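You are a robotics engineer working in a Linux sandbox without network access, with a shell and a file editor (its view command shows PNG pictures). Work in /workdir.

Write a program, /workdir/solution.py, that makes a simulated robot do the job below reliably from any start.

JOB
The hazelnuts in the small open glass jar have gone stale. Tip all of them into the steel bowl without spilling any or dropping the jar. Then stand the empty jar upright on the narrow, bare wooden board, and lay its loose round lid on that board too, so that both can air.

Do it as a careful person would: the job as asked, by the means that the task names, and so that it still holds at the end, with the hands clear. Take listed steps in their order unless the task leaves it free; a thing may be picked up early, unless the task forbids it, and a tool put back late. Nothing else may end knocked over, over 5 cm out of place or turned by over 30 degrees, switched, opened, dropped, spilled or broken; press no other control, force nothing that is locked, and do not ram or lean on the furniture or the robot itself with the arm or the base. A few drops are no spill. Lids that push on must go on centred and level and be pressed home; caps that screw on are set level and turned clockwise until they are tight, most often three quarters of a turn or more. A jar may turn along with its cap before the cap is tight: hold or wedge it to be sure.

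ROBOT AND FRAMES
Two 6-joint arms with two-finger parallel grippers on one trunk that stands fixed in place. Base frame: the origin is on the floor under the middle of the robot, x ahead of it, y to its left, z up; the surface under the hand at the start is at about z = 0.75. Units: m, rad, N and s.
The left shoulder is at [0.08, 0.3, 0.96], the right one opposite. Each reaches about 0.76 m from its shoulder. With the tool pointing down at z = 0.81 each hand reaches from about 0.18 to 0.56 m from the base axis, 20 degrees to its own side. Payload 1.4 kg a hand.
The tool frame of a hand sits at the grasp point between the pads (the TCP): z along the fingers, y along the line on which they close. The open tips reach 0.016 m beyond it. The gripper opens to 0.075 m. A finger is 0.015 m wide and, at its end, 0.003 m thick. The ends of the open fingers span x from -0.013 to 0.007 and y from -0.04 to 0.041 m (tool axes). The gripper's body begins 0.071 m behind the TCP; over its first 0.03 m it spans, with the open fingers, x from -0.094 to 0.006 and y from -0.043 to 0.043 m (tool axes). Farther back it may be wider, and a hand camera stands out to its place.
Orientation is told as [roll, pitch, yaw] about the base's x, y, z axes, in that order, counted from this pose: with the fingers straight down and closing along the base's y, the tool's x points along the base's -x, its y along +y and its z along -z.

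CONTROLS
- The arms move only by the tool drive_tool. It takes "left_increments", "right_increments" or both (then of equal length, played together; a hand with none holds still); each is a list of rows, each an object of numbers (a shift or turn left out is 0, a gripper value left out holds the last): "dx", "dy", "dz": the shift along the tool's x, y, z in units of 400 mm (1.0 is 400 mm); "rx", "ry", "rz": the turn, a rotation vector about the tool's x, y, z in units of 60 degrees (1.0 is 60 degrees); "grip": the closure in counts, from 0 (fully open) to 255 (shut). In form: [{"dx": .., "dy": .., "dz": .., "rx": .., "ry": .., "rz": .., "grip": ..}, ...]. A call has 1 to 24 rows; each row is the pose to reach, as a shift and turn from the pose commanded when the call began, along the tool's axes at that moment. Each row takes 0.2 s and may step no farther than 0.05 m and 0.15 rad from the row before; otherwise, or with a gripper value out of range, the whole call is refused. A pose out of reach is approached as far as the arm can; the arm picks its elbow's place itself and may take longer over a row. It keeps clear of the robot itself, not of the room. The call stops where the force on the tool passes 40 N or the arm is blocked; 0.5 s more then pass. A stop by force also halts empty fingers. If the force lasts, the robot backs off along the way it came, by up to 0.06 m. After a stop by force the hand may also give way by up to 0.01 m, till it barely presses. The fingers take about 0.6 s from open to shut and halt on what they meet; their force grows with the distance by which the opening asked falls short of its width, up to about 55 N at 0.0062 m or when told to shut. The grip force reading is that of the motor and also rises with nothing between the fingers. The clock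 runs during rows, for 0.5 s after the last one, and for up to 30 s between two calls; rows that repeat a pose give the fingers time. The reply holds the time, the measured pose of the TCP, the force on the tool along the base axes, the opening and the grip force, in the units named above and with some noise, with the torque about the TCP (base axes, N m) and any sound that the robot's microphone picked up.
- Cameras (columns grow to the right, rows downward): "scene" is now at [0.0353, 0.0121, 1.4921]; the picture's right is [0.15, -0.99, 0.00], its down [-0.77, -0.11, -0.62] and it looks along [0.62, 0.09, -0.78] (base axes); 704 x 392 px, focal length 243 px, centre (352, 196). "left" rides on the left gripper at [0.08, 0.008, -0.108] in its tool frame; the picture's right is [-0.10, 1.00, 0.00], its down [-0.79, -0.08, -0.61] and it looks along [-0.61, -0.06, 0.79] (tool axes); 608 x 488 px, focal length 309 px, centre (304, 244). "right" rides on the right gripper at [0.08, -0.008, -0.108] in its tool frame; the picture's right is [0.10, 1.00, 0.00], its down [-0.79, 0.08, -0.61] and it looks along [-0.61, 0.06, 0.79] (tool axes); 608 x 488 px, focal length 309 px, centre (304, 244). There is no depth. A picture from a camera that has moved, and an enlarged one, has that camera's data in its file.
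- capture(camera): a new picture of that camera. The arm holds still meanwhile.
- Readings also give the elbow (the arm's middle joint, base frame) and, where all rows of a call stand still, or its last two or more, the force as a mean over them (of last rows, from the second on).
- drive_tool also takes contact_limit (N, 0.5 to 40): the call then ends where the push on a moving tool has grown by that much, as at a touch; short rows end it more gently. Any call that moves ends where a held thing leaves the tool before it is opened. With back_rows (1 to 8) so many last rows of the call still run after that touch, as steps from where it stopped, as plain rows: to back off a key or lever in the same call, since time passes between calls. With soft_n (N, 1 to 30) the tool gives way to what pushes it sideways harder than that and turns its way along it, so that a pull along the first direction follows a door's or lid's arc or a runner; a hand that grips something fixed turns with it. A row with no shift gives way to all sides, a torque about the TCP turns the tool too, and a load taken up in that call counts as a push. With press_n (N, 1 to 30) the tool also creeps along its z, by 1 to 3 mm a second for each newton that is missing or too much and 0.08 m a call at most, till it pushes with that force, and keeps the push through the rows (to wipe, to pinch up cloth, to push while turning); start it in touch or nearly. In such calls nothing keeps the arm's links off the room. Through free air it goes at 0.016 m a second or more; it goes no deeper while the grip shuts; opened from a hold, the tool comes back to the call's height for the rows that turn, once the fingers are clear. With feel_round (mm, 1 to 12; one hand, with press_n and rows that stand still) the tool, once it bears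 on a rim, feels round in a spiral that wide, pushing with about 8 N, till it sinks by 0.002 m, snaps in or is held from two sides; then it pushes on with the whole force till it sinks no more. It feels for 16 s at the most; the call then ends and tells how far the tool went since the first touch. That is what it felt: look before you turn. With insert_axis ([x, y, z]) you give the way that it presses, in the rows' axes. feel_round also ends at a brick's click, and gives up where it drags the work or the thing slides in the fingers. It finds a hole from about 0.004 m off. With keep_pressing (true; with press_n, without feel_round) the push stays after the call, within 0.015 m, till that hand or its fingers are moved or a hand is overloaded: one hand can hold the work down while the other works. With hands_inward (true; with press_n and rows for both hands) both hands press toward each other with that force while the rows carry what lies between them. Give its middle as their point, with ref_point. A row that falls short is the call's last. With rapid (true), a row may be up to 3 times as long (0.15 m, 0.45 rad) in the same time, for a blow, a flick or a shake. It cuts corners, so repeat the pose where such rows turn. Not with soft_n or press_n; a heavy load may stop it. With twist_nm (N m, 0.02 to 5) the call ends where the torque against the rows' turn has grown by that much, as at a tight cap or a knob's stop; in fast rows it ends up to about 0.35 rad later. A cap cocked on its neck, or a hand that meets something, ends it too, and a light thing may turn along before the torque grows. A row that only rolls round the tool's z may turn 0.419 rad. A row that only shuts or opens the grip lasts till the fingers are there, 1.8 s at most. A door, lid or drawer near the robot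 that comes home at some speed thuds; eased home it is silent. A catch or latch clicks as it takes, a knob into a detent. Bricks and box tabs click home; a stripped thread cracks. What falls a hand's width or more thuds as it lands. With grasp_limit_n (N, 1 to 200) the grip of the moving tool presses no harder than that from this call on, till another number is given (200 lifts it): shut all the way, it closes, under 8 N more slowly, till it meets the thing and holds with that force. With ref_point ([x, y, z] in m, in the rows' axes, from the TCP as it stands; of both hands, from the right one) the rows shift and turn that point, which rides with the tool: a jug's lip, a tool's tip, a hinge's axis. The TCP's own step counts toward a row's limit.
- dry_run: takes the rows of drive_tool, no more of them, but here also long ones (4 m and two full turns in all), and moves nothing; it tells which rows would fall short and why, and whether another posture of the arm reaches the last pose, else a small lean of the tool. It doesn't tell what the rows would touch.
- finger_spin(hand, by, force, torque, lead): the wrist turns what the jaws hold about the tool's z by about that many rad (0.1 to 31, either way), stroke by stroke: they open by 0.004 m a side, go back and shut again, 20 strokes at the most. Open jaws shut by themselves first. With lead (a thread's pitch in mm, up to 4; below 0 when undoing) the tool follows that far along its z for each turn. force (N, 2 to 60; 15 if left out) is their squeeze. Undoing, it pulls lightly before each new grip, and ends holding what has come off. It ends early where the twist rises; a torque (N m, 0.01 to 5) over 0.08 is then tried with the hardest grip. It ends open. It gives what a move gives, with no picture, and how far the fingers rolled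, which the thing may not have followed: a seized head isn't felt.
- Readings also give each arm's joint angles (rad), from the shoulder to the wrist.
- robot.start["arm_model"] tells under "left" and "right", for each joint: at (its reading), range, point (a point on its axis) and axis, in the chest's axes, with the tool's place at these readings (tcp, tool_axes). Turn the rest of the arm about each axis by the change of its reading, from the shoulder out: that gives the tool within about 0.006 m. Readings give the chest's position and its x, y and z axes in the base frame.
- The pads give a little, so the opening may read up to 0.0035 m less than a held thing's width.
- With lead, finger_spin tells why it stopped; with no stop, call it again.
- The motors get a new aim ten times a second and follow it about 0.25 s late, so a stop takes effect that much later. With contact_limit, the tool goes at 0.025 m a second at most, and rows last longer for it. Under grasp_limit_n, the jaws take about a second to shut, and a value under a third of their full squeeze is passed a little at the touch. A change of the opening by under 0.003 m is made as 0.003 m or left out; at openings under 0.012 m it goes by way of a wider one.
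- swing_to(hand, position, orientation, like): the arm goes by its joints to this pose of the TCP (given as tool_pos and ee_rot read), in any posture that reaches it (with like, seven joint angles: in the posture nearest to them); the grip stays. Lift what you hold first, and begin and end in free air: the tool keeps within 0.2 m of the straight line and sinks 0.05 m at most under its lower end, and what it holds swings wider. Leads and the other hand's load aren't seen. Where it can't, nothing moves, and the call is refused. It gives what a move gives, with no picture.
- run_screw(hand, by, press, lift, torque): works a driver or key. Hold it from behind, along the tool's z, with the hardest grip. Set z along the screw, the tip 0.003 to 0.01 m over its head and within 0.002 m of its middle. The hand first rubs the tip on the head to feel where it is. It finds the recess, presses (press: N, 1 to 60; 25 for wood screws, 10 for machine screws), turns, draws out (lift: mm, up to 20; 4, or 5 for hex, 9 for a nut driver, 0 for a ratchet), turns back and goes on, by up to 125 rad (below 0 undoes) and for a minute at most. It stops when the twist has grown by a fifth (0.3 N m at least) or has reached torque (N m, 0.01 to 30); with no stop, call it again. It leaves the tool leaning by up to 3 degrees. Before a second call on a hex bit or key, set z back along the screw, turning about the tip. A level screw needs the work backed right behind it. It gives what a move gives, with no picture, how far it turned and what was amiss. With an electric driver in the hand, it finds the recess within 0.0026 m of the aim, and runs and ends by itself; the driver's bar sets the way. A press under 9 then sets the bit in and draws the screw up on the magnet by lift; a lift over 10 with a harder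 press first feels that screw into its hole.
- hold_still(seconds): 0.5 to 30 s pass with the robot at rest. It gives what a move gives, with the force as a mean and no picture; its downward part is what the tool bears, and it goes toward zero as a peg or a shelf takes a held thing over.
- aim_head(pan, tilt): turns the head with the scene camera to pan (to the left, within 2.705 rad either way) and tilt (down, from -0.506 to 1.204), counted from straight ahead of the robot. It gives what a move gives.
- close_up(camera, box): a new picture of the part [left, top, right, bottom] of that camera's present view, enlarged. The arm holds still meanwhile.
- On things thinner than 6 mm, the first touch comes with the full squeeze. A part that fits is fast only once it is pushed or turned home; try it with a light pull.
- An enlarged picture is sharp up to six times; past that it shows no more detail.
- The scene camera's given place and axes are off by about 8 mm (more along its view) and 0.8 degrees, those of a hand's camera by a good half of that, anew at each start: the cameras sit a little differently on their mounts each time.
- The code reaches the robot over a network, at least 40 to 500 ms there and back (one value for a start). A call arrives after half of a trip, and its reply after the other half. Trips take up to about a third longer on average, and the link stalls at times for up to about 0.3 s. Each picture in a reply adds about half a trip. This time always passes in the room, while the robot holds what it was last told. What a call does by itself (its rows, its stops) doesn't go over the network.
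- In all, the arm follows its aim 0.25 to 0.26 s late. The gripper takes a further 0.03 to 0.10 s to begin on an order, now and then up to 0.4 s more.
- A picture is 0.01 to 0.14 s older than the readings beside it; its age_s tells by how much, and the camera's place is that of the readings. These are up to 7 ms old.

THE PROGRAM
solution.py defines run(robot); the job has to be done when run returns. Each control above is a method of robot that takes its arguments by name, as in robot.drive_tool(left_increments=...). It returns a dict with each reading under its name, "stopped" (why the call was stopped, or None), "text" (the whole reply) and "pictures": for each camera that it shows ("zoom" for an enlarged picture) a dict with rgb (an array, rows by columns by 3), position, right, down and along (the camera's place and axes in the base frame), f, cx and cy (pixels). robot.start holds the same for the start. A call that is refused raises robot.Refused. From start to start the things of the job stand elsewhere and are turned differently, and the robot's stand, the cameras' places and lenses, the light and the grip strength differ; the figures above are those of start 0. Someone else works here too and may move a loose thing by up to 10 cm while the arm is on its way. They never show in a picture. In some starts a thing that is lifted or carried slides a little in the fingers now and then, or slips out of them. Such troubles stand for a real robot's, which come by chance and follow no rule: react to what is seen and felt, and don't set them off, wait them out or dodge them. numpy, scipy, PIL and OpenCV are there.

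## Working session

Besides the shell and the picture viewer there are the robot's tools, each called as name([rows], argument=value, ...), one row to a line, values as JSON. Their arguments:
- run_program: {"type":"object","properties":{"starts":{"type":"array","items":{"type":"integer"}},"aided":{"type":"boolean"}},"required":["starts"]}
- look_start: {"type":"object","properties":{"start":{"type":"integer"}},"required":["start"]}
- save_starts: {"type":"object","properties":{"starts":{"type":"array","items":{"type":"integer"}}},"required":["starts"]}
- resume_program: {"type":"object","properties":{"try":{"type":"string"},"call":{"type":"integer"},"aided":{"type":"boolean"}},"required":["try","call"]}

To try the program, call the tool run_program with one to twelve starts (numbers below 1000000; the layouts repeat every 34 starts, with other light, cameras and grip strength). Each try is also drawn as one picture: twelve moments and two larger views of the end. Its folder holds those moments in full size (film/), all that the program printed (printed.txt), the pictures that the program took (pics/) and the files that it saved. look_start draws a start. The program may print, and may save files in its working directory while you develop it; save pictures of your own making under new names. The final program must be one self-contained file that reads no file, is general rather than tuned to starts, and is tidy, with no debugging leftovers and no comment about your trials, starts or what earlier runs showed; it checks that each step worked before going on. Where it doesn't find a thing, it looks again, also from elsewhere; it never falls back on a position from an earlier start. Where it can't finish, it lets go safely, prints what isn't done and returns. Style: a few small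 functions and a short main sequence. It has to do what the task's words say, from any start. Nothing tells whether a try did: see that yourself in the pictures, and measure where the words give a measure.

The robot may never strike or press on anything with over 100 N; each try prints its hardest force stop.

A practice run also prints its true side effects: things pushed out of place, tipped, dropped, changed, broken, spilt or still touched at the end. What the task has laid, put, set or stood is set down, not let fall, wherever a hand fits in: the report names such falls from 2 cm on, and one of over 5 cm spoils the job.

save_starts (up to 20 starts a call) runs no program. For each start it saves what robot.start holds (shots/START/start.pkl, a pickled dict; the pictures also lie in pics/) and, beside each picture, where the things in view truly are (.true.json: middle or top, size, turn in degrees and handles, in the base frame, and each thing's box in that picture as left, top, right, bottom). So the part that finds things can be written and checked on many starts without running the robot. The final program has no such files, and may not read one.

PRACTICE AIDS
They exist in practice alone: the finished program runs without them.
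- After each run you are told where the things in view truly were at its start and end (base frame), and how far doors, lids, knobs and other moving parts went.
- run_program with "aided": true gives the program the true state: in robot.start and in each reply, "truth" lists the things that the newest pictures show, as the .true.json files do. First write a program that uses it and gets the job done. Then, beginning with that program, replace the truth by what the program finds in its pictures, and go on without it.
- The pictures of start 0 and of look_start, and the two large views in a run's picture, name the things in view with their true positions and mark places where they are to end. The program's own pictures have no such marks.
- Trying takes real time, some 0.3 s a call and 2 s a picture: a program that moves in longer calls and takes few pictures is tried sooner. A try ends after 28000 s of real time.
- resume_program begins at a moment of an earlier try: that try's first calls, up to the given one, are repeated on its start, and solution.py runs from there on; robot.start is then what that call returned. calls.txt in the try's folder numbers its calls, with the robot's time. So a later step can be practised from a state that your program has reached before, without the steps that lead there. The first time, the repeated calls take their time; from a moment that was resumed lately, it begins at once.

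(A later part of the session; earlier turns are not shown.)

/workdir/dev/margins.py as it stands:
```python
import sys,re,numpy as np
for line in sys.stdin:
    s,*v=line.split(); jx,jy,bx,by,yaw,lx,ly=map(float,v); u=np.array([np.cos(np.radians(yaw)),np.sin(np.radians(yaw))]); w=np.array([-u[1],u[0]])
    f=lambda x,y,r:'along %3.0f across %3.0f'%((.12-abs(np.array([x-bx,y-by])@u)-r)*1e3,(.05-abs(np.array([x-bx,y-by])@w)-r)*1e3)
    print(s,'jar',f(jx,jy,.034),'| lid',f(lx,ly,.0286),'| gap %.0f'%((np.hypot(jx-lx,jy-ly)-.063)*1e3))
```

```bash
cd /workdir; sed -n 420,939p solution.py
```

```text
        self.way = np.where(abs(q - self.goal) > 4e-4, np.sign(q - self.goal), self.way)
        self.goal = q
        command = q - self.offset - self.weight * self.sag(q) + FRICTION * self.way + self.trim
        return np.clip(command, LOW + 0.01, HIGH - 0.01)

    def drive(self, commands):
        (start, axes, _), (pos, rot, _) = forward(self.side, self.command), forward(self.side, commands)
        moves = np.c_[(pos - start) @ axes / 0.4, rotvec(axes.T @ rot) / (np.pi / 3)].tolist()
        rows = [dict(zip(('dx', 'dy', 'dz', 'rx', 'ry', 'rz'), move)) for move in moves]
        reply = self.robot.drive_tool(**{self.side + '_increments': rows})
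        self.command = commands[-1]
        return reply

    def swing(self, command):
        pos, rot, _ = forward(self.side, command)
        reply = self.robot.swing_to(hand=self.side, position=pos.tolist(),
                                    orientation=Rotation.from_matrix(rot @ DOWN).as_euler('xyz').tolist(),
                                    like=np.insert(command * MIRROR[self.side] + ZERO, 2, 0).tolist())
        self.command = command
        return reply

    def check(self, reply):
        """Raises a mishap if a move was stopped or has lost the load."""
        self.read(reply)
        trouble = reply['stopped'] and f"the {self.side} arm {reply['stopped']}"
        if self.load and self.width < self.load.width - 0.02:
            trouble, self.load, self.weight = f'the {self.load.name} slipped out of the hand', None, 0.0
        if trouble:
            self.trim, self.command = np.zeros(6), self.angles
            self.read(self.swing(self.aim(self.angles + self.offset)))
            raise Mishap(trouble)

    def follow(self, path, step=0.035, angle=0.11):
        """Goes through some postures; in small swings where it sags so far that a drive would count as blocked."""
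        postures = np.array(subdivide(self.side, self.goal, path, step, angle))
        commands = np.array([self.aim(q) for q in postures])
        sag = forward(self.side, commands)[0] - forward(self.side, postures - self.offset)[0]
        commands = np.array(subdivide(self.side, self.command, commands, 0.046, 0.14))
        if np.linalg.norm(sag, axis=1).max() > 0.035:
            for command in commands:
                self.check(self.swing(command))
        else:
            for part in np.array_split(commands, (len(commands) + 23) // 24):
                self.check(self.drive(part))

    def line(self, pos, rot=None, **pace):
        start, axes, _ = forward(self.side, self.goal)
        share = np.linspace(0, 1, int(np.linalg.norm(pos - start) / 0.025) + 2)[1:]
        twist = np.zeros(3) if rot is None else rotvec(axes.T @ rot)
        path, slack = inverse(self.side, start + (pos - start) * share[:, None], axes @ turn(twist, share))
        if slack.min() < -0.05:
            raise Mishap(f'the {self.side} arm does not reach that far')
        self.follow(path, **pace)

    def travel(self, q, obstacles):
        """Goes to a posture by the lowest way that clears the obstacles."""
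        room = 0.02 if self.load else 0.04
        for level in np.arange(TABLE, TABLE + 0.4, 0.02):
            ends = [raised(self.side, end, level) for end in (self.goal, q)]
            if clearance(self.side, np.linspace(*ends, 30), obstacles, self.hull()).min() > room:
                break
        self.trim = np.zeros(6)
        self.follow([*ends, q])

    def settle(self):
        """Takes up what is left between the goal and the posture reached, weighing the load by it."""
        error = self.goal - self.angles - self.offset
        if self.load:
            sag = self.sag(self.goal)
            extra = np.clip(-(sag @ error) / (sag @ sag), -self.weight, 3)
            self.weight, error = self.weight + extra, error + extra * sag
        self.trim = self.trim + error
        self.way = np.where(abs(error) > 0.002, np.sign(error), self.way)
        self.follow([self.goal])

    def grip(self, closure):
        self.check(self.robot.drive_tool(**{self.side + '_increments': [{'grip': closure}]}))

    def park(self):
        """Takes the arm out of the head camera's view, keeping a load about upright."""
        q = PARKED[self.side] + self.offset
        if self.load:
            q[3:] = self.goal[1:4].sum() - q[1:3].sum(), *self.goal[4:]
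        if abs(self.goal - q).max() > 0.2:
            self.travel(q, ANYTHING)
            self.check(self.swing(self.command))

    def view(self):
        """The hand camera's view in the tool frame, with its mount and colours measured on the open hand."""
        reply = self.robot.hold_still(seconds=0.5)
        self.read(reply)
        picture = self.robot.capture(camera=self.side)['pictures'][self.side]
        if not self.load:
            self.gains.append(white_balance(picture))
        view = View(picture, np.median(self.gains, axis=0))
        axes = Rotation.from_euler('xyz', reply[self.side + '_ee_rot']).as_matrix() @ DOWN
        view.move(-axes.T @ reply[self.side + '_tool_pos'], axes.T)
        if not self.load:
            self.mounts.append(view.fit(FINGERS, np.zeros(6), [0.016] * 3 + [0] * 3, 8000)[0][:3])
        view.move(-np.median(self.mounts, axis=0), np.eye(3))
        return view

    def look(self):
        """The hand camera's view in the base frame."""
        view = self.view()
        view.move(*self.pose())
        return view

    def sees(self, scene, name):
        """Whether a thing shows best where it should be, rather than anywhere round there."""
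        pose, _ = self.look().spot(THINGS[name], scene.feet[name])
        return np.linalg.norm(pose[:2] - scene.feet[name][:2]) < 0.025

    def sight(self, scene, name, reach):
        """Finds a thing's foot from close by, and learns the errors of the arm and of the head camera from it."""
        view, thing, foot = self.look(), THINGS[name], scene.feet[name]
        pose, match = view.spot(thing, foot, reach, rise=0.6 * reach, lean=min(3 * reach, 0.15))
        _, rival = view.spot(thing, foot)
        (pos, rot), top = self.pose(), foot + UP * thing.level
        if match < 0.8 * max(thing.faintest, rival):
            raise Mishap(f'the {name} is not under the hand')
        obliqueness = 1 - unit(top - view.origin)[2] ** 2  # a circle shows its lean only when seen from the side
        seen = (pose[:3] - pos) @ rot
        self.sightings.append((self.angles, seen, turn(pose[3:]) @ UP @ rot * obliqueness, top - scene.bias))
        self.calibrate()
        pos, rot = self.pose()
        self.bias = scene.bias + (pos + rot @ seen - top) * [1, 1, 0]
        scene.correct(self.bias)
        return pos + rot @ seen - UP * thing.level

    def calibrate(self):
        """The joint offsets that best explain all sightings, allowing for the head camera's own error."""
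        angles, seen, axis, tops = map(np.array, zip(*self.sightings))

        def misfit(unknown):
            pos, rot, _ = forward(self.side, angles + unknown[:6])
            miss = pos + (rot @ seen[..., None])[..., 0] - tops - [*unknown[6:], 0]
            lean = (rot @ axis[..., None])[:, :2]
            usual = [0.02, 0.02, 0.02, 0.035, 0.03, 0.055, 0.01, 0.01]
            return np.r_[unknown / usual, miss.ravel() / 0.003, lean.ravel() / 0.012]

        offset = least_squares(misfit, np.zeros(8), loss='soft_l1', f_scale=2).x[:6]
        self.goal, self.offset = self.goal + offset - self.offset, offset


# ---------------------------------------------------------------- planning

Carry = namedtuple('Carry', 'cost side dip')
ROOM = 0.04  # between the rim of the bowl and the jar or the hand
YAWS = np.radians(np.arange(0, 360, 6))


def grasp_point(name, foot, rot):
    return foot + UP * HANDLING[name].pinch - rot[..., 2] * HANDLING[name].depth


def lookout(name, foot, rot, share=1.0):
    """Where the tool hovers to look at a thing: above it and a little back."""
    return foot + UP * THINGS[name].level + share * (UP * 0.09 - 0.03 * unit(rot[..., 2] * [1, 1, 0]))


def grasp_costs(name, side, dip, feet, obstacles):
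    """How awkward it is to hold a thing at each of some places from each side of it; infinite where impossible."""
    rot, feet = attitude(YAWS, dip), np.reshape(feet, (-1, 1, 3))
    low, high = grasp_point(name, feet, rot), lookout(name, feet, rot)
    q, slack = inverse(side, np.linspace(low, high, 3), rot)
    slack = slack.min(0)
    gap = np.zeros_like(slack)
    if (slack > 0.05).any():
        floor = np.broadcast_to(feet[..., 2], slack.shape)[slack > 0.05, None]
        gap[slack > 0.05] = clearance(side, q[:, slack > 0.05], obstacles, floor=floor).min(0)
    cost = 0.04 / np.maximum(slack, 0.05) + 0.012 / np.maximum(gap, 0.003) + 0.3 * abs(q[0, ..., 4])
    return np.where(gap > 0.003, cost, np.inf)


def leaving_costs(name, side, dip, feet, obstacles):
    """The like for setting a thing down where nothing stands, with a further axis in front for its lean."""
    x, y, radius, top = np.transpose(obstacles)
    taken = (np.hypot(feet[:, :1] - x, feet[:, 1:2] - y) < radius + THINGS[name].radius) & (top > feet[:, 2:] + 0.006)
    costs = np.array([grasp_costs(name, side, dip - lean, feet, obstacles) + cost for lean, cost in LEANS.items()])
    return np.where(taken.any(1, keepdims=True), np.inf, costs)


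def carry_costs(name, sources, targets, obstacles):
    """The ways to hold a thing, and what each costs from every source to every target."""
    holds, costs = [], []
    for side in ROOT:
        for dip, dislike in HANDLING[name].dips.items():
            take = grasp_costs(name, side, dip, sources, obstacles).min(1)
            holds.append((side, dip))
            costs.append(dislike + take[:, None] + leaving_costs(name, side, dip, targets, obstacles).min((0, 2)))
    return holds, np.array(costs)


def best_carry(name, source, spots, spot_costs, obstacles):
    holds, costs = carry_costs(name, source, spots, obstacles)
    costs = (costs[:, 0] + spot_costs).min(1, initial=np.inf)
    return Carry(costs.min(), *holds[costs.argmin()])


def board_costs(scene, name):
    """Places on the board and their costs: away from its edges is safest, and both things need room."""
    spots, other = scene.board_spots(), 'lid' if name == 'jar' else 'jar'

    def costs(name, neighbour):
        apart = np.linalg.norm((spots - neighbour)[:, :2], axis=1)
        return (0.012 / (scene.margin(spots) - THINGS[name].radius) + 40 * ((spots - spots.mean(0)) ** 2).sum(1)
                + np.where(apart > 0.075, 20 * np.maximum(0.105 - apart, 0), np.inf))

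    def later(spot):
        carrying = carry_costs(other, scene.feet[other], spots, scene.obstacles(other, **{name: spot}))[1]
        return min((carrying + costs(other, spot)).min(), 20)

    if scene.on_board(other):
        return spots, costs(name, scene.feet[other])
    return spots, costs(name, scene.feet[other]) + np.repeat([later(spot) for spot in spots[1::3]], 3)


def pour_path(side, foot, axis, roll, bowl, steepest, short):
    """The cost and postures of the smoothest way to tilt the jar from 60 degrees to `steepest`.

    Its lip stays low over the bowl, `short` of the middle. It is held at `foot` and `axis` in the tool frame,
    and the wrist keeps to the side of `roll`.
    """
    across = unit(np.cross(Y, axis))
    upright = np.stack([across, np.cross(axis, across), axis])
    hull = loaded_hull('jar', foot, axis)
    rim = TABLE + BOWL.height
    outward, circuit = bearing(side, bowl), np.radians(np.arange(0, 360, 7.5))
    way, spin = (grid.ravel() for grid in np.meshgrid(outward + circuit, circuit))
    ahead = heading(way)
    aim = (bowl - short * heading(outward)) * [1, 1, 0]
    cost = paths = None
    for tilt in np.radians(np.arange(60, steepest + 1, 10)):
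        tip = turn(np.cross(UP, ahead), tilt)
        rot = tip @ turn(UP, way + spin) @ upright
        lip = rot @ (foot + axis * JAR.height) + (tip @ ahead[..., None])[..., 0] * MOUTH
        pos = aim - ahead * 0.025 * np.sin(tilt) - lip * [1, 1, 0]
        centres = place(pos, rot, hull[:, :3])
        aside = np.maximum(np.linalg.norm(centres[..., :2] - bowl[:2], axis=-1) - BOWL.radius, 0)
        overlap = (hull[:, 3] + ROOM) ** 2 - aside ** 2
        floor = np.where(overlap > 0, rim + np.sqrt(abs(overlap)), TABLE + 0.04 + hull[:, 3])
        pos[:, 2] = (floor - centres[..., 2]).max(1)
        q, slack = inverse(side, pos, rot)
        fine = slack > 0.08
        if fine.any():
            fine[fine] = clearance(side, q[fine], [(*bowl[:2], BOWL.radius, rim)]) > 0.018
        if not fine.any():
            return np.inf, None
        q, fall = q[fine], (pos + lip)[fine, 2] - rim - ROOM
        own = fall * (10 if tilt > 1.6 else 1) + 0.02 / slack[fine]
        if cost is None:
            cost, paths = own + np.where(q[:, 5] * roll > 0, 0.2 * (q[:, 4:] ** 2).sum(1), np.inf), q[:, None]
        else:
            step = q[:, None] - paths[:, -1]
            total = cost + np.where(abs(step).max(-1) < 0.4, 4 * (step ** 2).sum(-1), np.inf)
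            cost, paths = total.min(1) + own, np.concatenate([paths[total.argmin(1)], q[:, None]], 1)
    return cost.min(), paths[cost.argmin()]


def best_pour(side, foot, axis, roll, bowl):
    options = []
    for steepest in (160, 150):
        for short in (0, 0.02, 0.04, 0.05, 0.06):
            cost, path = pour_path(side, foot, axis, roll, bowl, steepest, short)
            options.append((cost + (160 - steepest) * 0.25 + 1500 * short ** 2, path))
            if cost < np.inf:
                break
    return min(options, key=lambda option: option[0])


def pouring_costs(scene, feet):
    """The ways to hold the jar for pouring, and what each costs from each of some places."""
    holds, costs = [(side, dip) for side in ROOT for dip in POURING_DIPS], []
    for side, dip in holds:
        rot = attitude(0.0, dip)
        pouring = best_pour(side, -grasp_point('jar', np.zeros(3), rot) @ rot, UP @ rot, 1.8, scene.feet['bowl'])[0]
        costs.append(pouring + grasp_costs('jar', side, dip, feet, scene.obstacles('jar')).min(1))
    return holds, np.array(costs)


# ---------------------------------------------------------------- the job

def other_views(scene, arms):
    """Views of the table from the head, turned ever farther, and then from each hand."""
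    yield scene.overview()
    for pan, tilt in ((0.35, 1.1), (-0.35, 1.1), (0.0, 1.0)):
        scene.aim(pan, tilt)
        yield scene.overview()
    for side, arm in arms.items():
        arm.travel(inverse(side, ROOT[side] * [1, 0.5, 1] + [0.33, 0, 0.1], attitude(0.0, 100))[0], ANYTHING)
        view = arm.look()
        arm.park()
        yield view


def clear_hands(scene, arms):
    """Puts back what a hand holds and takes both hands out of the way."""
    for arm in arms.values():
        if arm.load:
            spots = np.vstack([scene.feet[arm.load.name], scene.free])
            set_down(scene, arm, hover(scene, arm, spots, 10 * np.linalg.norm(spots - spots[0], axis=1)))
        arm.grip(0)
        arm.park()


def survey(scene, arms):
    """Clears the hands away and finds all four things."""
    clear_hands(scene, arms)
    lost = [name for name in THINGS if name not in scene.feet or not scene.track(name, scene.feet[name])]
    views = other_views(scene, arms)
    while lost:
        view = next(views, None)
        if view is None:
            raise Mishap(f'the {lost[0]} is not to be seen')
        lost = [name for name in lost if not scene.search(name, view)]
    scene.free = scene.free_spots()


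def approach(scene, arm, name, move):
    """Makes a move towards a thing. If the thing then seems shifted, backs off for a clear look and moves anew."""
    scene.correct(arm.bias)
    plan = move()
    if scene.sees_board(arm) if name == 'board' else arm.sees(scene, name):
        return plan
    arm.park()
    if not scene.track(name, scene.feet[name]):
        raise Mishap(f'the {name} is no longer where it was')
    return move()


def reach_for(scene, arm, name, dip):
    """Brings the open hand above a thing from its best side; returns the tool's axes."""
    costs = grasp_costs(name, arm.side, dip, scene.feet[name], scene.obstacles(name))[0]
    if np.isinf(costs.min()):
        raise Mishap(f'the {arm.side} hand cannot get at the {name}')
    rot = attitude(YAWS[costs.argmin()], dip)
    arm.travel(inverse(arm.side, lookout(name, scene.feet[name], rot), rot)[0], scene.obstacles())
    return rot


def pick(scene, arm, name, dip):
    """Looks at a thing from ever closer, grips it and lifts it a little."""
    rot = approach(scene, arm, name, lambda: reach_for(scene, arm, name, dip))
    foot = arm.sight(scene, name, 0.06)
    for _ in range(2):
        arm.line(lookout(name, foot, rot, 0.5 if dip > 40 else 1.0), rot)
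        arm.settle()
        foot = arm.sight(scene, name, 0.02)
    target = grasp_point(name, foot, rot)
    for share in (0.5, 1.0):
        arm.line(target + (1 - share) * UP * (forward(arm.side, arm.goal)[0] - target), rot, step=0.012)
        if np.linalg.norm(arm.pose()[0] - forward(arm.side, arm.goal)[0]) > 0.012:
            raise Mishap(f'the fingers did not get round the {name}')
        arm.settle()
    pos, axes = arm.pose()
    arm.grip(255)
    if abs(arm.width - 2 * THINGS[name].radius) > 0.007:
        raise Mishap(f'the fingers did not close on the {name}')
    arm.load = Load(name, dip, (foot - pos) @ axes * [1, 0, 1], unit(UP @ axes * [1, 0, 1]), arm.width)
    arm.weight = HANDLING[name].weight
    arm.line(target + UP * 0.025, step=0.012)
    arm.settle()


def hover(scene, arm, spots, spot_costs):
    """Brings the load over the best of some places; returns the tool's position that would stand it there."""
    name, dip, foot = arm.load[:3]
    costs = leaving_costs(name, arm.side, dip, spots, scene.obstacles(name)) + np.reshape(spot_costs, (-1, 1))
    rolls = inverse(arm.side, spots[:, None], attitude(YAWS, dip))[0][..., 5]
    costs[:, abs(rolls - arm.goal[5]) > 2] = np.inf  # rolling the wrist over would tip the load
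    if np.isinf(costs.min()):
        raise Mishap(f'there is no room to set the {name} down')
    lean, spot, yaw = np.unravel_index(costs.argmin(), costs.shape)
    rot = attitude(YAWS[yaw], dip - list(LEANS)[lean])
    target = spots[spot] - rot @ foot + UP * THINGS[name].radius * np.sin(np.radians(list(LEANS)[lean]))
    arm.travel(inverse(arm.side, target + UP * 0.03, rot)[0], scene.obstacles(name))
    arm.settle()
    return target


def set_down(scene, arm, target):
    """Lowers the load until the arm no longer follows, lets go and backs off."""
    name, lags = arm.load.name, []
    for height in np.arange(0.012, -0.03, -0.004):
        arm.line(target + UP * height, step=0.01)
        lags.append(arm.pose()[0][2] - target[2] - height)
        if lags[-1] > min(lags) + 0.005:
            break
    else:
        raise Mishap(f'the {name} found nothing to stand on')
    pos, rot = arm.pose()
    scene.feet[name] = foot = pos + rot @ arm.load.foot
    arm.load, arm.weight = None, 0.0
    arm.follow([arm.angles + arm.offset])
    arm.grip(0)
    arm.line(lookout(name, foot, rot), step=0.015)


def face_bowl(scene, arm):
    """Turns the empty hand's camera on the bowl, from about where it will pour."""
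    rots = attitude(bearing(arm.side, scene.feet['bowl']), np.arange(90, 35, -5))
    q, slack = inverse(arm.side, scene.feet['bowl'] + UP * BOWL.level - rots @ [-0.03, 0, 0.2], rots)
    arm.travel(q[np.minimum(slack, 0.2).argmax()], scene.obstacles())


def nuts_in_jar(arm):
    """The share of the held jar's mouth in which the hand's camera sees the edges of brown things."""
    view, (foot, axis) = arm.view(), arm.load[2:4]
    guess = [*foot + axis * JAR.level, *unit(np.cross(UP, axis)) * np.arccos(axis[2])]
    pose, _ = view.fit(JAR.outline, guess, [0.015] * 3 + [0.15] * 3, 20000)
    spots = view.project(place(pose[:3], turn(pose[3:]), circle(0.022)))
    mouth = cv2.fillConvexPoly(np.zeros_like(view.hidden), np.c_[spots.real, spots.imag].astype(np.int32), 1)
    brown = cv2.erode((view.warmth > 0.25).astype(np.uint8), np.ones((11, 11)))
    share = (mouth * brown * (abs(view.lines(1.5)) > 0.4)).sum() / mouth.sum()
    return share


def bring_over_bowl(scene, arm):
    """Takes the held jar to where the pouring begins; returns the postures that tilt it from there."""
    cost, path = best_pour(arm.side, arm.load.foot, arm.load.axis, arm.goal[5], scene.feet['bowl'])
    if np.isinf(cost):
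        raise Mishap('the bowl is out of reach')
    arm.travel(path[0], scene.obstacles('jar'))
    arm.settle()
    return path


def pour(scene, arm):
    """Tilts the held jar slowly over the bowl, rocks it until it is seen to be empty and tilts it back."""
    path = approach(scene, arm, 'bowl', lambda: bring_over_bowl(scene, arm))
    try:
        arm.follow(path[1:4])
        arm.follow(path[4:], step=0.015, angle=0.05)
        for most in (0.008, 0.008, 0.02, 0.04):
            arm.follow([path[-2], path[-1]] * 2)
            if nuts_in_jar(arm) < most:
                return
        raise Mishap('hazelnuts are stuck in the jar')
    finally:
        if arm.load:
            arm.follow(path[abs(path - arm.goal).sum(1).argmin()::-1])


def empty_jar(scene, arms):
    """Empties the jar, first bringing it within the pouring arm's reach if need be. It stays in the hand."""
    holds, costs = pouring_costs(scene, scene.feet['jar'])
    if costs.min() > 8.4:
        staged = pouring_costs(scene, scene.free)[1].min(0) + 3 * np.linalg.norm(scene.free - scene.feet['jar'], axis=1)
        carry = best_carry('jar', scene.feet['jar'], scene.free, staged, scene.obstacles('jar'))
        if carry.cost < costs.min():
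            pick(scene, arms[carry.side], 'jar', carry.dip)
            set_down(scene, arms[carry.side], hover(scene, arms[carry.side], scene.free, staged))
            survey(scene, arms)
            holds, costs = pouring_costs(scene, scene.feet['jar'])
    if np.isinf(costs.min()):
        raise Mishap('no arm can bring the jar over the bowl')
    side, dip = holds[costs.argmin()]
    arm = arms[side]
    approach(scene, arm, 'bowl', lambda: face_bowl(scene, arm))
    arm.sight(scene, 'bowl', 0.06)
    pick(scene, arm, 'jar', dip)
    pour(scene, arm)


def destinations(scene, name):
    """Places on the board, and on the table for a change of grip, with what they cost."""
    spots, costs = board_costs(scene, name)
    table = scene.free if scene.feet[name][2] > TABLE + 0.006 else np.vstack([scene.feet[name], scene.free])
    onward = (carry_costs(name, table, spots, scene.obstacles(name))[1] + costs).min((0, 2))
    return np.vstack([spots, table]), np.r_[costs, onward + 2 + 3 * np.linalg.norm(table - scene.feet[name], axis=1)]


def move_towards_board(scene, arm):
    """Sets the load down on the board, or else where another grip can take it there."""
    target = approach(scene, arm, 'board', lambda: hover(scene, arm, *destinations(scene, arm.load.name)))
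    set_down(scene, arm, target)


def fill_board(scene, arms):
    """Moves the jar and then the lid, until both are seen to lie wholly on the board."""
    for _ in range(8):
        arm = next((arm for arm in arms.values() if arm.load), None)
        if not arm:
            name = next((name for name in HANDLING if not scene.on_board(name)), None)
            if not name:
                return
            carry = best_carry(name, scene.feet[name], *destinations(scene, name), scene.obstacles(name))
            if np.isinf(carry.cost):
                raise Mishap(f'no arm can bring the {name} to the board')
            arm = arms[carry.side]
            pick(scene, arm, name, carry.dip)
        move_towards_board(scene, arm)
        survey(scene, arms)
    raise Mishap('the things do not stay on the board')


def attempt(scene, arms, step):
    """Does a step, and after a mishap starts it afresh; tells whether it worked in the end."""
    for tries in range(5):
        try:
            if tries:
                survey(scene, arms)
            step(scene, arms)
            return True
        except (Mishap, scene.robot.Refused) as mishap:
            print(f'Trouble: {mishap}.')
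    return False


def run(robot):
    scene, arms = Scene(robot), {side: Arm(robot, side) for side in ROOT}
    emptied = attempt(scene, arms, survey) and attempt(scene, arms, empty_jar)
    if emptied and attempt(scene, arms, fill_board):
        print('Done: the hazelnuts are in the bowl, and the jar and its lid are on the board.')
        return
    attempt(scene, arms, clear_hands)
    undone = [] if emptied else ['tipping the hazelnuts into the bowl']
    undone += [f'putting the {name} on the board' for name in HANDLING if not scene.on_board(name)]
    print(f"Not done: {', '.join(undone) or 'the final check'}.")
```

run_program(starts=[3000,3001,3002,3003,3004,3005,3006,3007,3008,3009,3010,3011])

```text
start 3000: the program ran to its end; ended at 394 s after 279 calls; force stops 0; side effects: none; picture: runs/041_start3000/film.png
truly, at the start (base frame, m): hazelnuts jar middle [0.648, 0.067, 0.807], turned -179.0 degrees; mixing bowl middle [0.546, 0.254, 0.801], turned 2.0 degrees; serving board middle [0.739, -0.142, 0.756], turned -128.0 degrees; lid middle [0.508, -0.15, 0.757], turned -180.0 degrees
truly, at the end (base frame, m): hazelnuts jar middle [0.747, -0.13, 0.819], turned 140.0 degrees; mixing bowl middle [0.546, 0.254, 0.801], turned 2.0 degrees; serving board middle [0.739, -0.142, 0.756], turned -128.0 degrees; lid middle [0.679, -0.198, 0.769], turned -174.0 degrees
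Done: the hazelnuts are in the bowl, and the jar and its lid are on the board.

start 3001: the program ran to its end; ended at 399 s after 318 calls; force stops 0; side effects: none; picture: runs/041_start3001/film.png
truly, at the start (base frame, m): hazelnuts jar middle [0.593, -0.008, 0.807], turned 134.0 degrees; mixing bowl middle [0.666, 0.31, 0.801], turned -32.0 degrees; serving board middle [0.552, -0.203, 0.756], turned -7.0 degrees; lid middle [0.397, 0.001, 0.757], turned 135.0 degrees
truly, at the end (base frame, m): hazelnuts jar middle [0.609, -0.2, 0.819], turned 110.0 degrees; mixing bowl middle [0.666, 0.31, 0.801], turned -32.0 degrees; serving board middle [0.552, -0.203, 0.756], turned -7.0 degrees; lid middle [0.49, -0.19, 0.769], turned 105.0 degrees
Done: the hazelnuts are in the bowl, and the jar and its lid are on the board.

start 3002: the program ran to its end; ended at 325 s after 222 calls; force stops 0; side effects: none; picture: runs/041_start3002/film.png
truly, at the start (base frame, m): hazelnuts jar middle [0.584, -0.015, 0.807], turned -28.0 degrees; mixing bowl middle [0.635, 0.201, 0.801], turned -16.0 degrees; serving board middle [0.602, -0.212, 0.756], turned 134.0 degrees; lid middle [0.429, -0.25, 0.757], turned -180.0 degrees
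truly, at the end (base frame, m): hazelnuts jar middle [0.639, -0.244, 0.819], turned -50.0 degrees; mixing bowl middle [0.635, 0.201, 0.801], turned -16.0 degrees; serving board middle [0.602, -0.212, 0.756], turned 134.0 degrees; lid middle [0.557, -0.166, 0.769], turned 150.0 degrees
Done: the hazelnuts are in the bowl, and the jar and its lid are on the board.

start 3003: the program ran to its end; ended at 286 s after 265 calls; force stops 0; side effects: none; picture: runs/041_start3003/film.png
truly, at the start (base frame, m): hazelnuts jar middle [0.371, 0.025, 0.807], turned -165.0 degrees; mixing bowl middle [0.687, 0.061, 0.801], turned -28.0 degrees; serving board middle [0.506, -0.201, 0.756], turned -90.0 degrees; lid middle [0.264, -0.052, 0.757], turned 135.0 degrees
truly, at the end (base frame, m): hazelnuts jar middle [0.501, -0.256, 0.819], turned 153.0 degrees; mixing bowl middle [0.687, 0.061, 0.801], turned -28.0 degrees; serving board middle [0.506, -0.201, 0.756], turned -90.0 degrees; lid middle [0.497, -0.136, 0.769], turned 117.0 degrees
Done: the hazelnuts are in the bowl, and the jar and its lid are on the board.

start 3004: the program ran to its end; ended at 313 s after 256 calls; force stops 0; side effects: none; picture: runs/041_start3004/film.png
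truly, at the start (base frame, m): hazelnuts jar middle [0.439, 0.062, 0.807], turned -103.0 degrees; mixing bowl middle [0.695, 0.08, 0.801], turned 136.0 degrees; serving board middle [0.453, -0.273, 0.756], turned -123.0 degrees; lid middle [0.296, -0.154, 0.757], turned 135.0 degrees
truly, at the end (base frame, m): hazelnuts jar middle [0.425, -0.325, 0.819], turned -151.0 degrees; mixing bowl middle [0.695, 0.08, 0.801], turned 136.0 degrees; serving board middle [0.453, -0.273, 0.756], turned -123.0 degrees; lid middle [0.477, -0.222, 0.769], turned 118.0 degrees
Done: the hazelnuts are in the bowl, and the jar and its lid are on the board.

start 3005: the program ran to its end; ended at 346 s after 310 calls; force stops 0; side effects: none; picture: runs/041_start3005/film.png
truly, at the start (base frame, m): hazelnuts jar middle [0.513, -0.049, 0.807], turned -74.0 degrees; mixing bowl middle [0.701, 0.303, 0.801], turned -176.0 degrees; serving board middle [0.73, -0.145, 0.756], turned 90.0 degrees; lid middle [0.544, -0.15, 0.757], turned -180.0 degrees
truly, at the end (base frame, m): hazelnuts jar middle [0.737, -0.076, 0.819], turned -97.0 degrees; mixing bowl middle [0.701, 0.303, 0.801], turned -176.0 degrees; serving board middle [0.73, -0.145, 0.756], turned 90.0 degrees; lid middle [0.733, -0.206, 0.769], turned 168.0 degrees
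Done: the hazelnuts are in the bowl, and the jar and its lid are on the board.

start 3006: the program ran to its end; ended at 284 s after 238 calls; force stops 0; side effects: none; picture: runs/041_start3006/film.png
truly, at the start (base frame, m): hazelnuts jar middle [0.356, 0.089, 0.807], turned 6.0 degrees; mixing bowl middle [0.629, 0.18, 0.801], turned -37.0 degrees; serving board middle [0.552, -0.213, 0.756], turned 133.0 degrees; lid middle [0.303, -0.091, 0.757], turned 135.0 degrees
truly, at the end (base frame, m): hazelnuts jar middle [0.598, -0.251, 0.819], turned -35.0 degrees; mixing bowl middle [0.629, 0.18, 0.801], turned -36.0 degrees; serving board middle [0.552, -0.213, 0.756], turned 133.0 degrees; lid middle [0.512, -0.174, 0.769], turned 57.0 degrees
Done: the hazelnuts are in the bowl, and the jar and its lid are on the board.

start 3007: the program ran to its end; ended at 345 s after 251 calls; force stops 0; side effects: none; picture: runs/041_start3007/film.png
truly, at the start (base frame, m): hazelnuts jar middle [0.528, -0.048, 0.807], turned -132.0 degrees; mixing bowl middle [0.65, 0.178, 0.801], turned -106.0 degrees; serving board middle [0.706, -0.316, 0.756], turned 84.0 degrees; lid middle [0.48, -0.319, 0.757], turned -180.0 degrees
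truly, at the end (base frame, m): hazelnuts jar middle [0.709, -0.251, 0.819], turned -169.0 degrees; mixing bowl middle [0.65, 0.178, 0.801], turned -106.0 degrees; serving board middle [0.706, -0.316, 0.756], turned 84.0 degrees; lid middle [0.698, -0.378, 0.769], turned 174.0 degrees
Done: the hazelnuts are in the bowl, and the jar and its lid are on the board.

start 3008: the program ran to its end; ended at 336 s after 339 calls; force stops 0; side effects: none; picture: runs/041_start3008/film.png
truly, at the start (base frame, m): hazelnuts jar middle [0.509, -0.066, 0.807], turned -91.0 degrees; mixing bowl middle [0.63, 0.131, 0.801], turned -41.0 degrees; serving board middle [0.757, -0.166, 0.756], turned 88.0 degrees; lid middle [0.541, -0.3, 0.757], turned -180.0 degrees
truly, at the end (base frame, m): hazelnuts jar middle [0.758, -0.118, 0.819], turned -104.0 degrees; mixing bowl middle [0.63, 0.131, 0.801], turned -41.0 degrees; serving board middle [0.757, -0.166, 0.756], turned 88.0 degrees; lid middle [0.756, -0.231, 0.769], turned -174.0 degrees
Done: the hazelnuts are in the bowl, and the jar and its lid are on the board.

start 3009: the program ran to its end; ended at 225 s after 197 calls; force stops 0; side effects: none; picture: runs/041_start3009/film.png
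truly, at the start (base frame, m): hazelnuts jar middle [0.393, 0.033, 0.807], turned 67.0 degrees; mixing bowl middle [0.609, 0.132, 0.801], turned -129.0 degrees; serving board middle [0.376, -0.238, 0.756], turned 74.0 degrees; lid middle [0.274, -0.062, 0.757], turned 135.0 degrees
truly, at the end (base frame, m): hazelnuts jar middle [0.388, -0.16, 0.819], turned 44.0 degrees; mixing bowl middle [0.609, 0.132, 0.801], turned -129.0 degrees; serving board middle [0.376, -0.238, 0.756], turned 74.0 degrees; lid middle [0.367, -0.3, 0.769], turned 70.0 degrees
Done: the hazelnuts are in the bowl, and the jar and its lid are on the board.

start 3010: the program ran to its end; ended at 342 s after 259 calls; force stops 0; side effects: none; picture: runs/041_start3010/film.png
truly, at the start (base frame, m): hazelnuts jar middle [0.409, 0.084, 0.807], turned 166.0 degrees; mixing bowl middle [0.803, 0.074, 0.801], turned 161.0 degrees; serving board middle [0.628, -0.232, 0.756], turned -149.0 degrees; lid middle [0.332, -0.135, 0.757], turned 135.0 degrees
truly, at the end (base frame, m): hazelnuts jar middle [0.663, -0.203, 0.819], turned 131.0 degrees; mixing bowl middle [0.803, 0.074, 0.801], turned 161.0 degrees; serving board middle [0.628, -0.232, 0.756], turned -149.0 degrees; lid middle [0.568, -0.263, 0.769], turned 122.0 degrees
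Done: the hazelnuts are in the bowl, and the jar and its lid are on the board.

start 3011: the program ran to its end; ended at 314 s after 251 calls; force stops 0; side effects: none; picture: runs/041_start3011/film.png
truly, at the start (base frame, m): hazelnuts jar middle [0.494, -0.336, 0.807], turned -34.0 degrees; mixing bowl middle [0.552, 0.049, 0.801], turned 66.0 degrees; serving board middle [0.69, -0.419, 0.756], turned 38.0 degrees; lid middle [0.43, -0.446, 0.757], turned -180.0 degrees
truly, at the end (base frame, m): hazelnuts jar middle [0.735, -0.387, 0.819], turned -31.0 degrees; mixing bowl middle [0.552, 0.049, 0.801], turned 66.0 degrees; serving board middle [0.69, -0.419, 0.756], turned 37.0 degrees; lid middle [0.646, -0.456, 0.769], turned -168.0 degrees
Done: the hazelnuts are in the bowl, and the jar and its lid are on the board.
```

```bash
cd /workdir; python dev/margins.py <<EOF
3000 0.747 -0.13 0.739 -0.142 -128 0.679 -0.198
3001 0.609 -0.2 0.552 -0.203 -7 0.49 -0.19
3002 0.639 -0.244 0.602 -0.212 134 0.557 -0.166
3003 0.501 -0.256 0.506 -0.201 -90 0.497 -0.136
3004 0.425 -0.325 0.453 -0.273 -123 0.477 -0.222
3005 0.737 -0.076 0.73 -0.145 90 0.733 -0.206
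3006 0.598 -0.251 0.552 -0.213 133 0.512 -0.174
3007 0.709 -0.251 0.706 -0.316 84 0.698 -0.378
3008 0.758 -0.118 0.757 -0.166 88 0.756 -0.231
3009 0.388 -0.16 0.376 -0.238 74 0.367 -0.3
3010 0.663 -0.203 0.628 -0.232 -149 0.568 -0.263
3011 0.735 -0.387 0.69 -0.419 37 0.646 -0.456
EOF
python dev/verify.py 041; cat dev/verify.py
```

```text
3000 jar along  72 across  15 | lid along  10 across   9 | gap 33
3001 jar along  30 across   6 | lid along  28 across  16 | gap 56
3002 jar along  37 across  12 | lid along  27 across  21 | gap 50
3003 jar along  31 across  11 | lid along  26 across  12 | gap 57
3004 jar along  27 across  11 | lid along  36 across  14 | gap 52
3005 jar along  17 across   9 | lid along  30 across  18 | gap 67
3006 jar along  27 across   8 | lid along  36 across  19 | gap 52
3007 jar along  21 across  12 | lid along  29 across  20 | gap 64
3008 jar along  38 across  15 | lid along  26 across  20 | gap 50
3009 jar along   8 across   6 | lid along  29 across  13 | gap 79
3010 jar along  41 across   9 | lid along  24 across  17 | gap 49
3011 jar along  31 across  14 | lid along  34 across  18 | gap 50
import sys,glob,json,cv2,numpy as np
def sheet(ims,cols,out):
    ims+=[ims[0]*0]*(-len(ims)%cols); cv2.imwrite(out,np.vstack([np.hstack(ims[k:k+cols]) for k in range(0,len(ims),cols)]))
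A=[];B=[]
for d in sorted(glob.glob(f'runs/{sys.argv[1]}_start*')):
    J=sorted(glob.glob(d+'/pics/*.json')); tag=d.split('start')[1]
    hand=[(json.load(open(f)),f) for f in J if f.endswith(('left.json','right.json'))]
    j,f=max(reversed(hand),key=lambda h:round(h[0]['along'][2],1))
    im=cv2.imread(f[:-4]+'png'); im=cv2.resize(im[60:420,120:490],(320,312),interpolation=cv2.INTER_AREA)
    cv2.putText(im,tag,(4,20),0,.7,(0,255,0),2); A.append(im)
    Z=[f for f in J if f.endswith('zoom.json')][-5:]
    a,b=[cv2.imread(Z[k][:-4]+'png') for k in (0,1)]
    h,w=a.shape[:2]; cut=lambda i,r:cv2.resize(i[max(h//2-r+15,0):h//2+r+15,w//2-r:w//2+r],(210,210),interpolation=cv2.INTER_CUBIC)
    im=np.hstack([cut(a,80),cut(b,130)]); cv2.putText(im,tag,(4,20),0,.7,(0,255,0),2); B.append(im)
sheet(A,4,'view/a.png'); sheet(B,3,'view/b.png')
```

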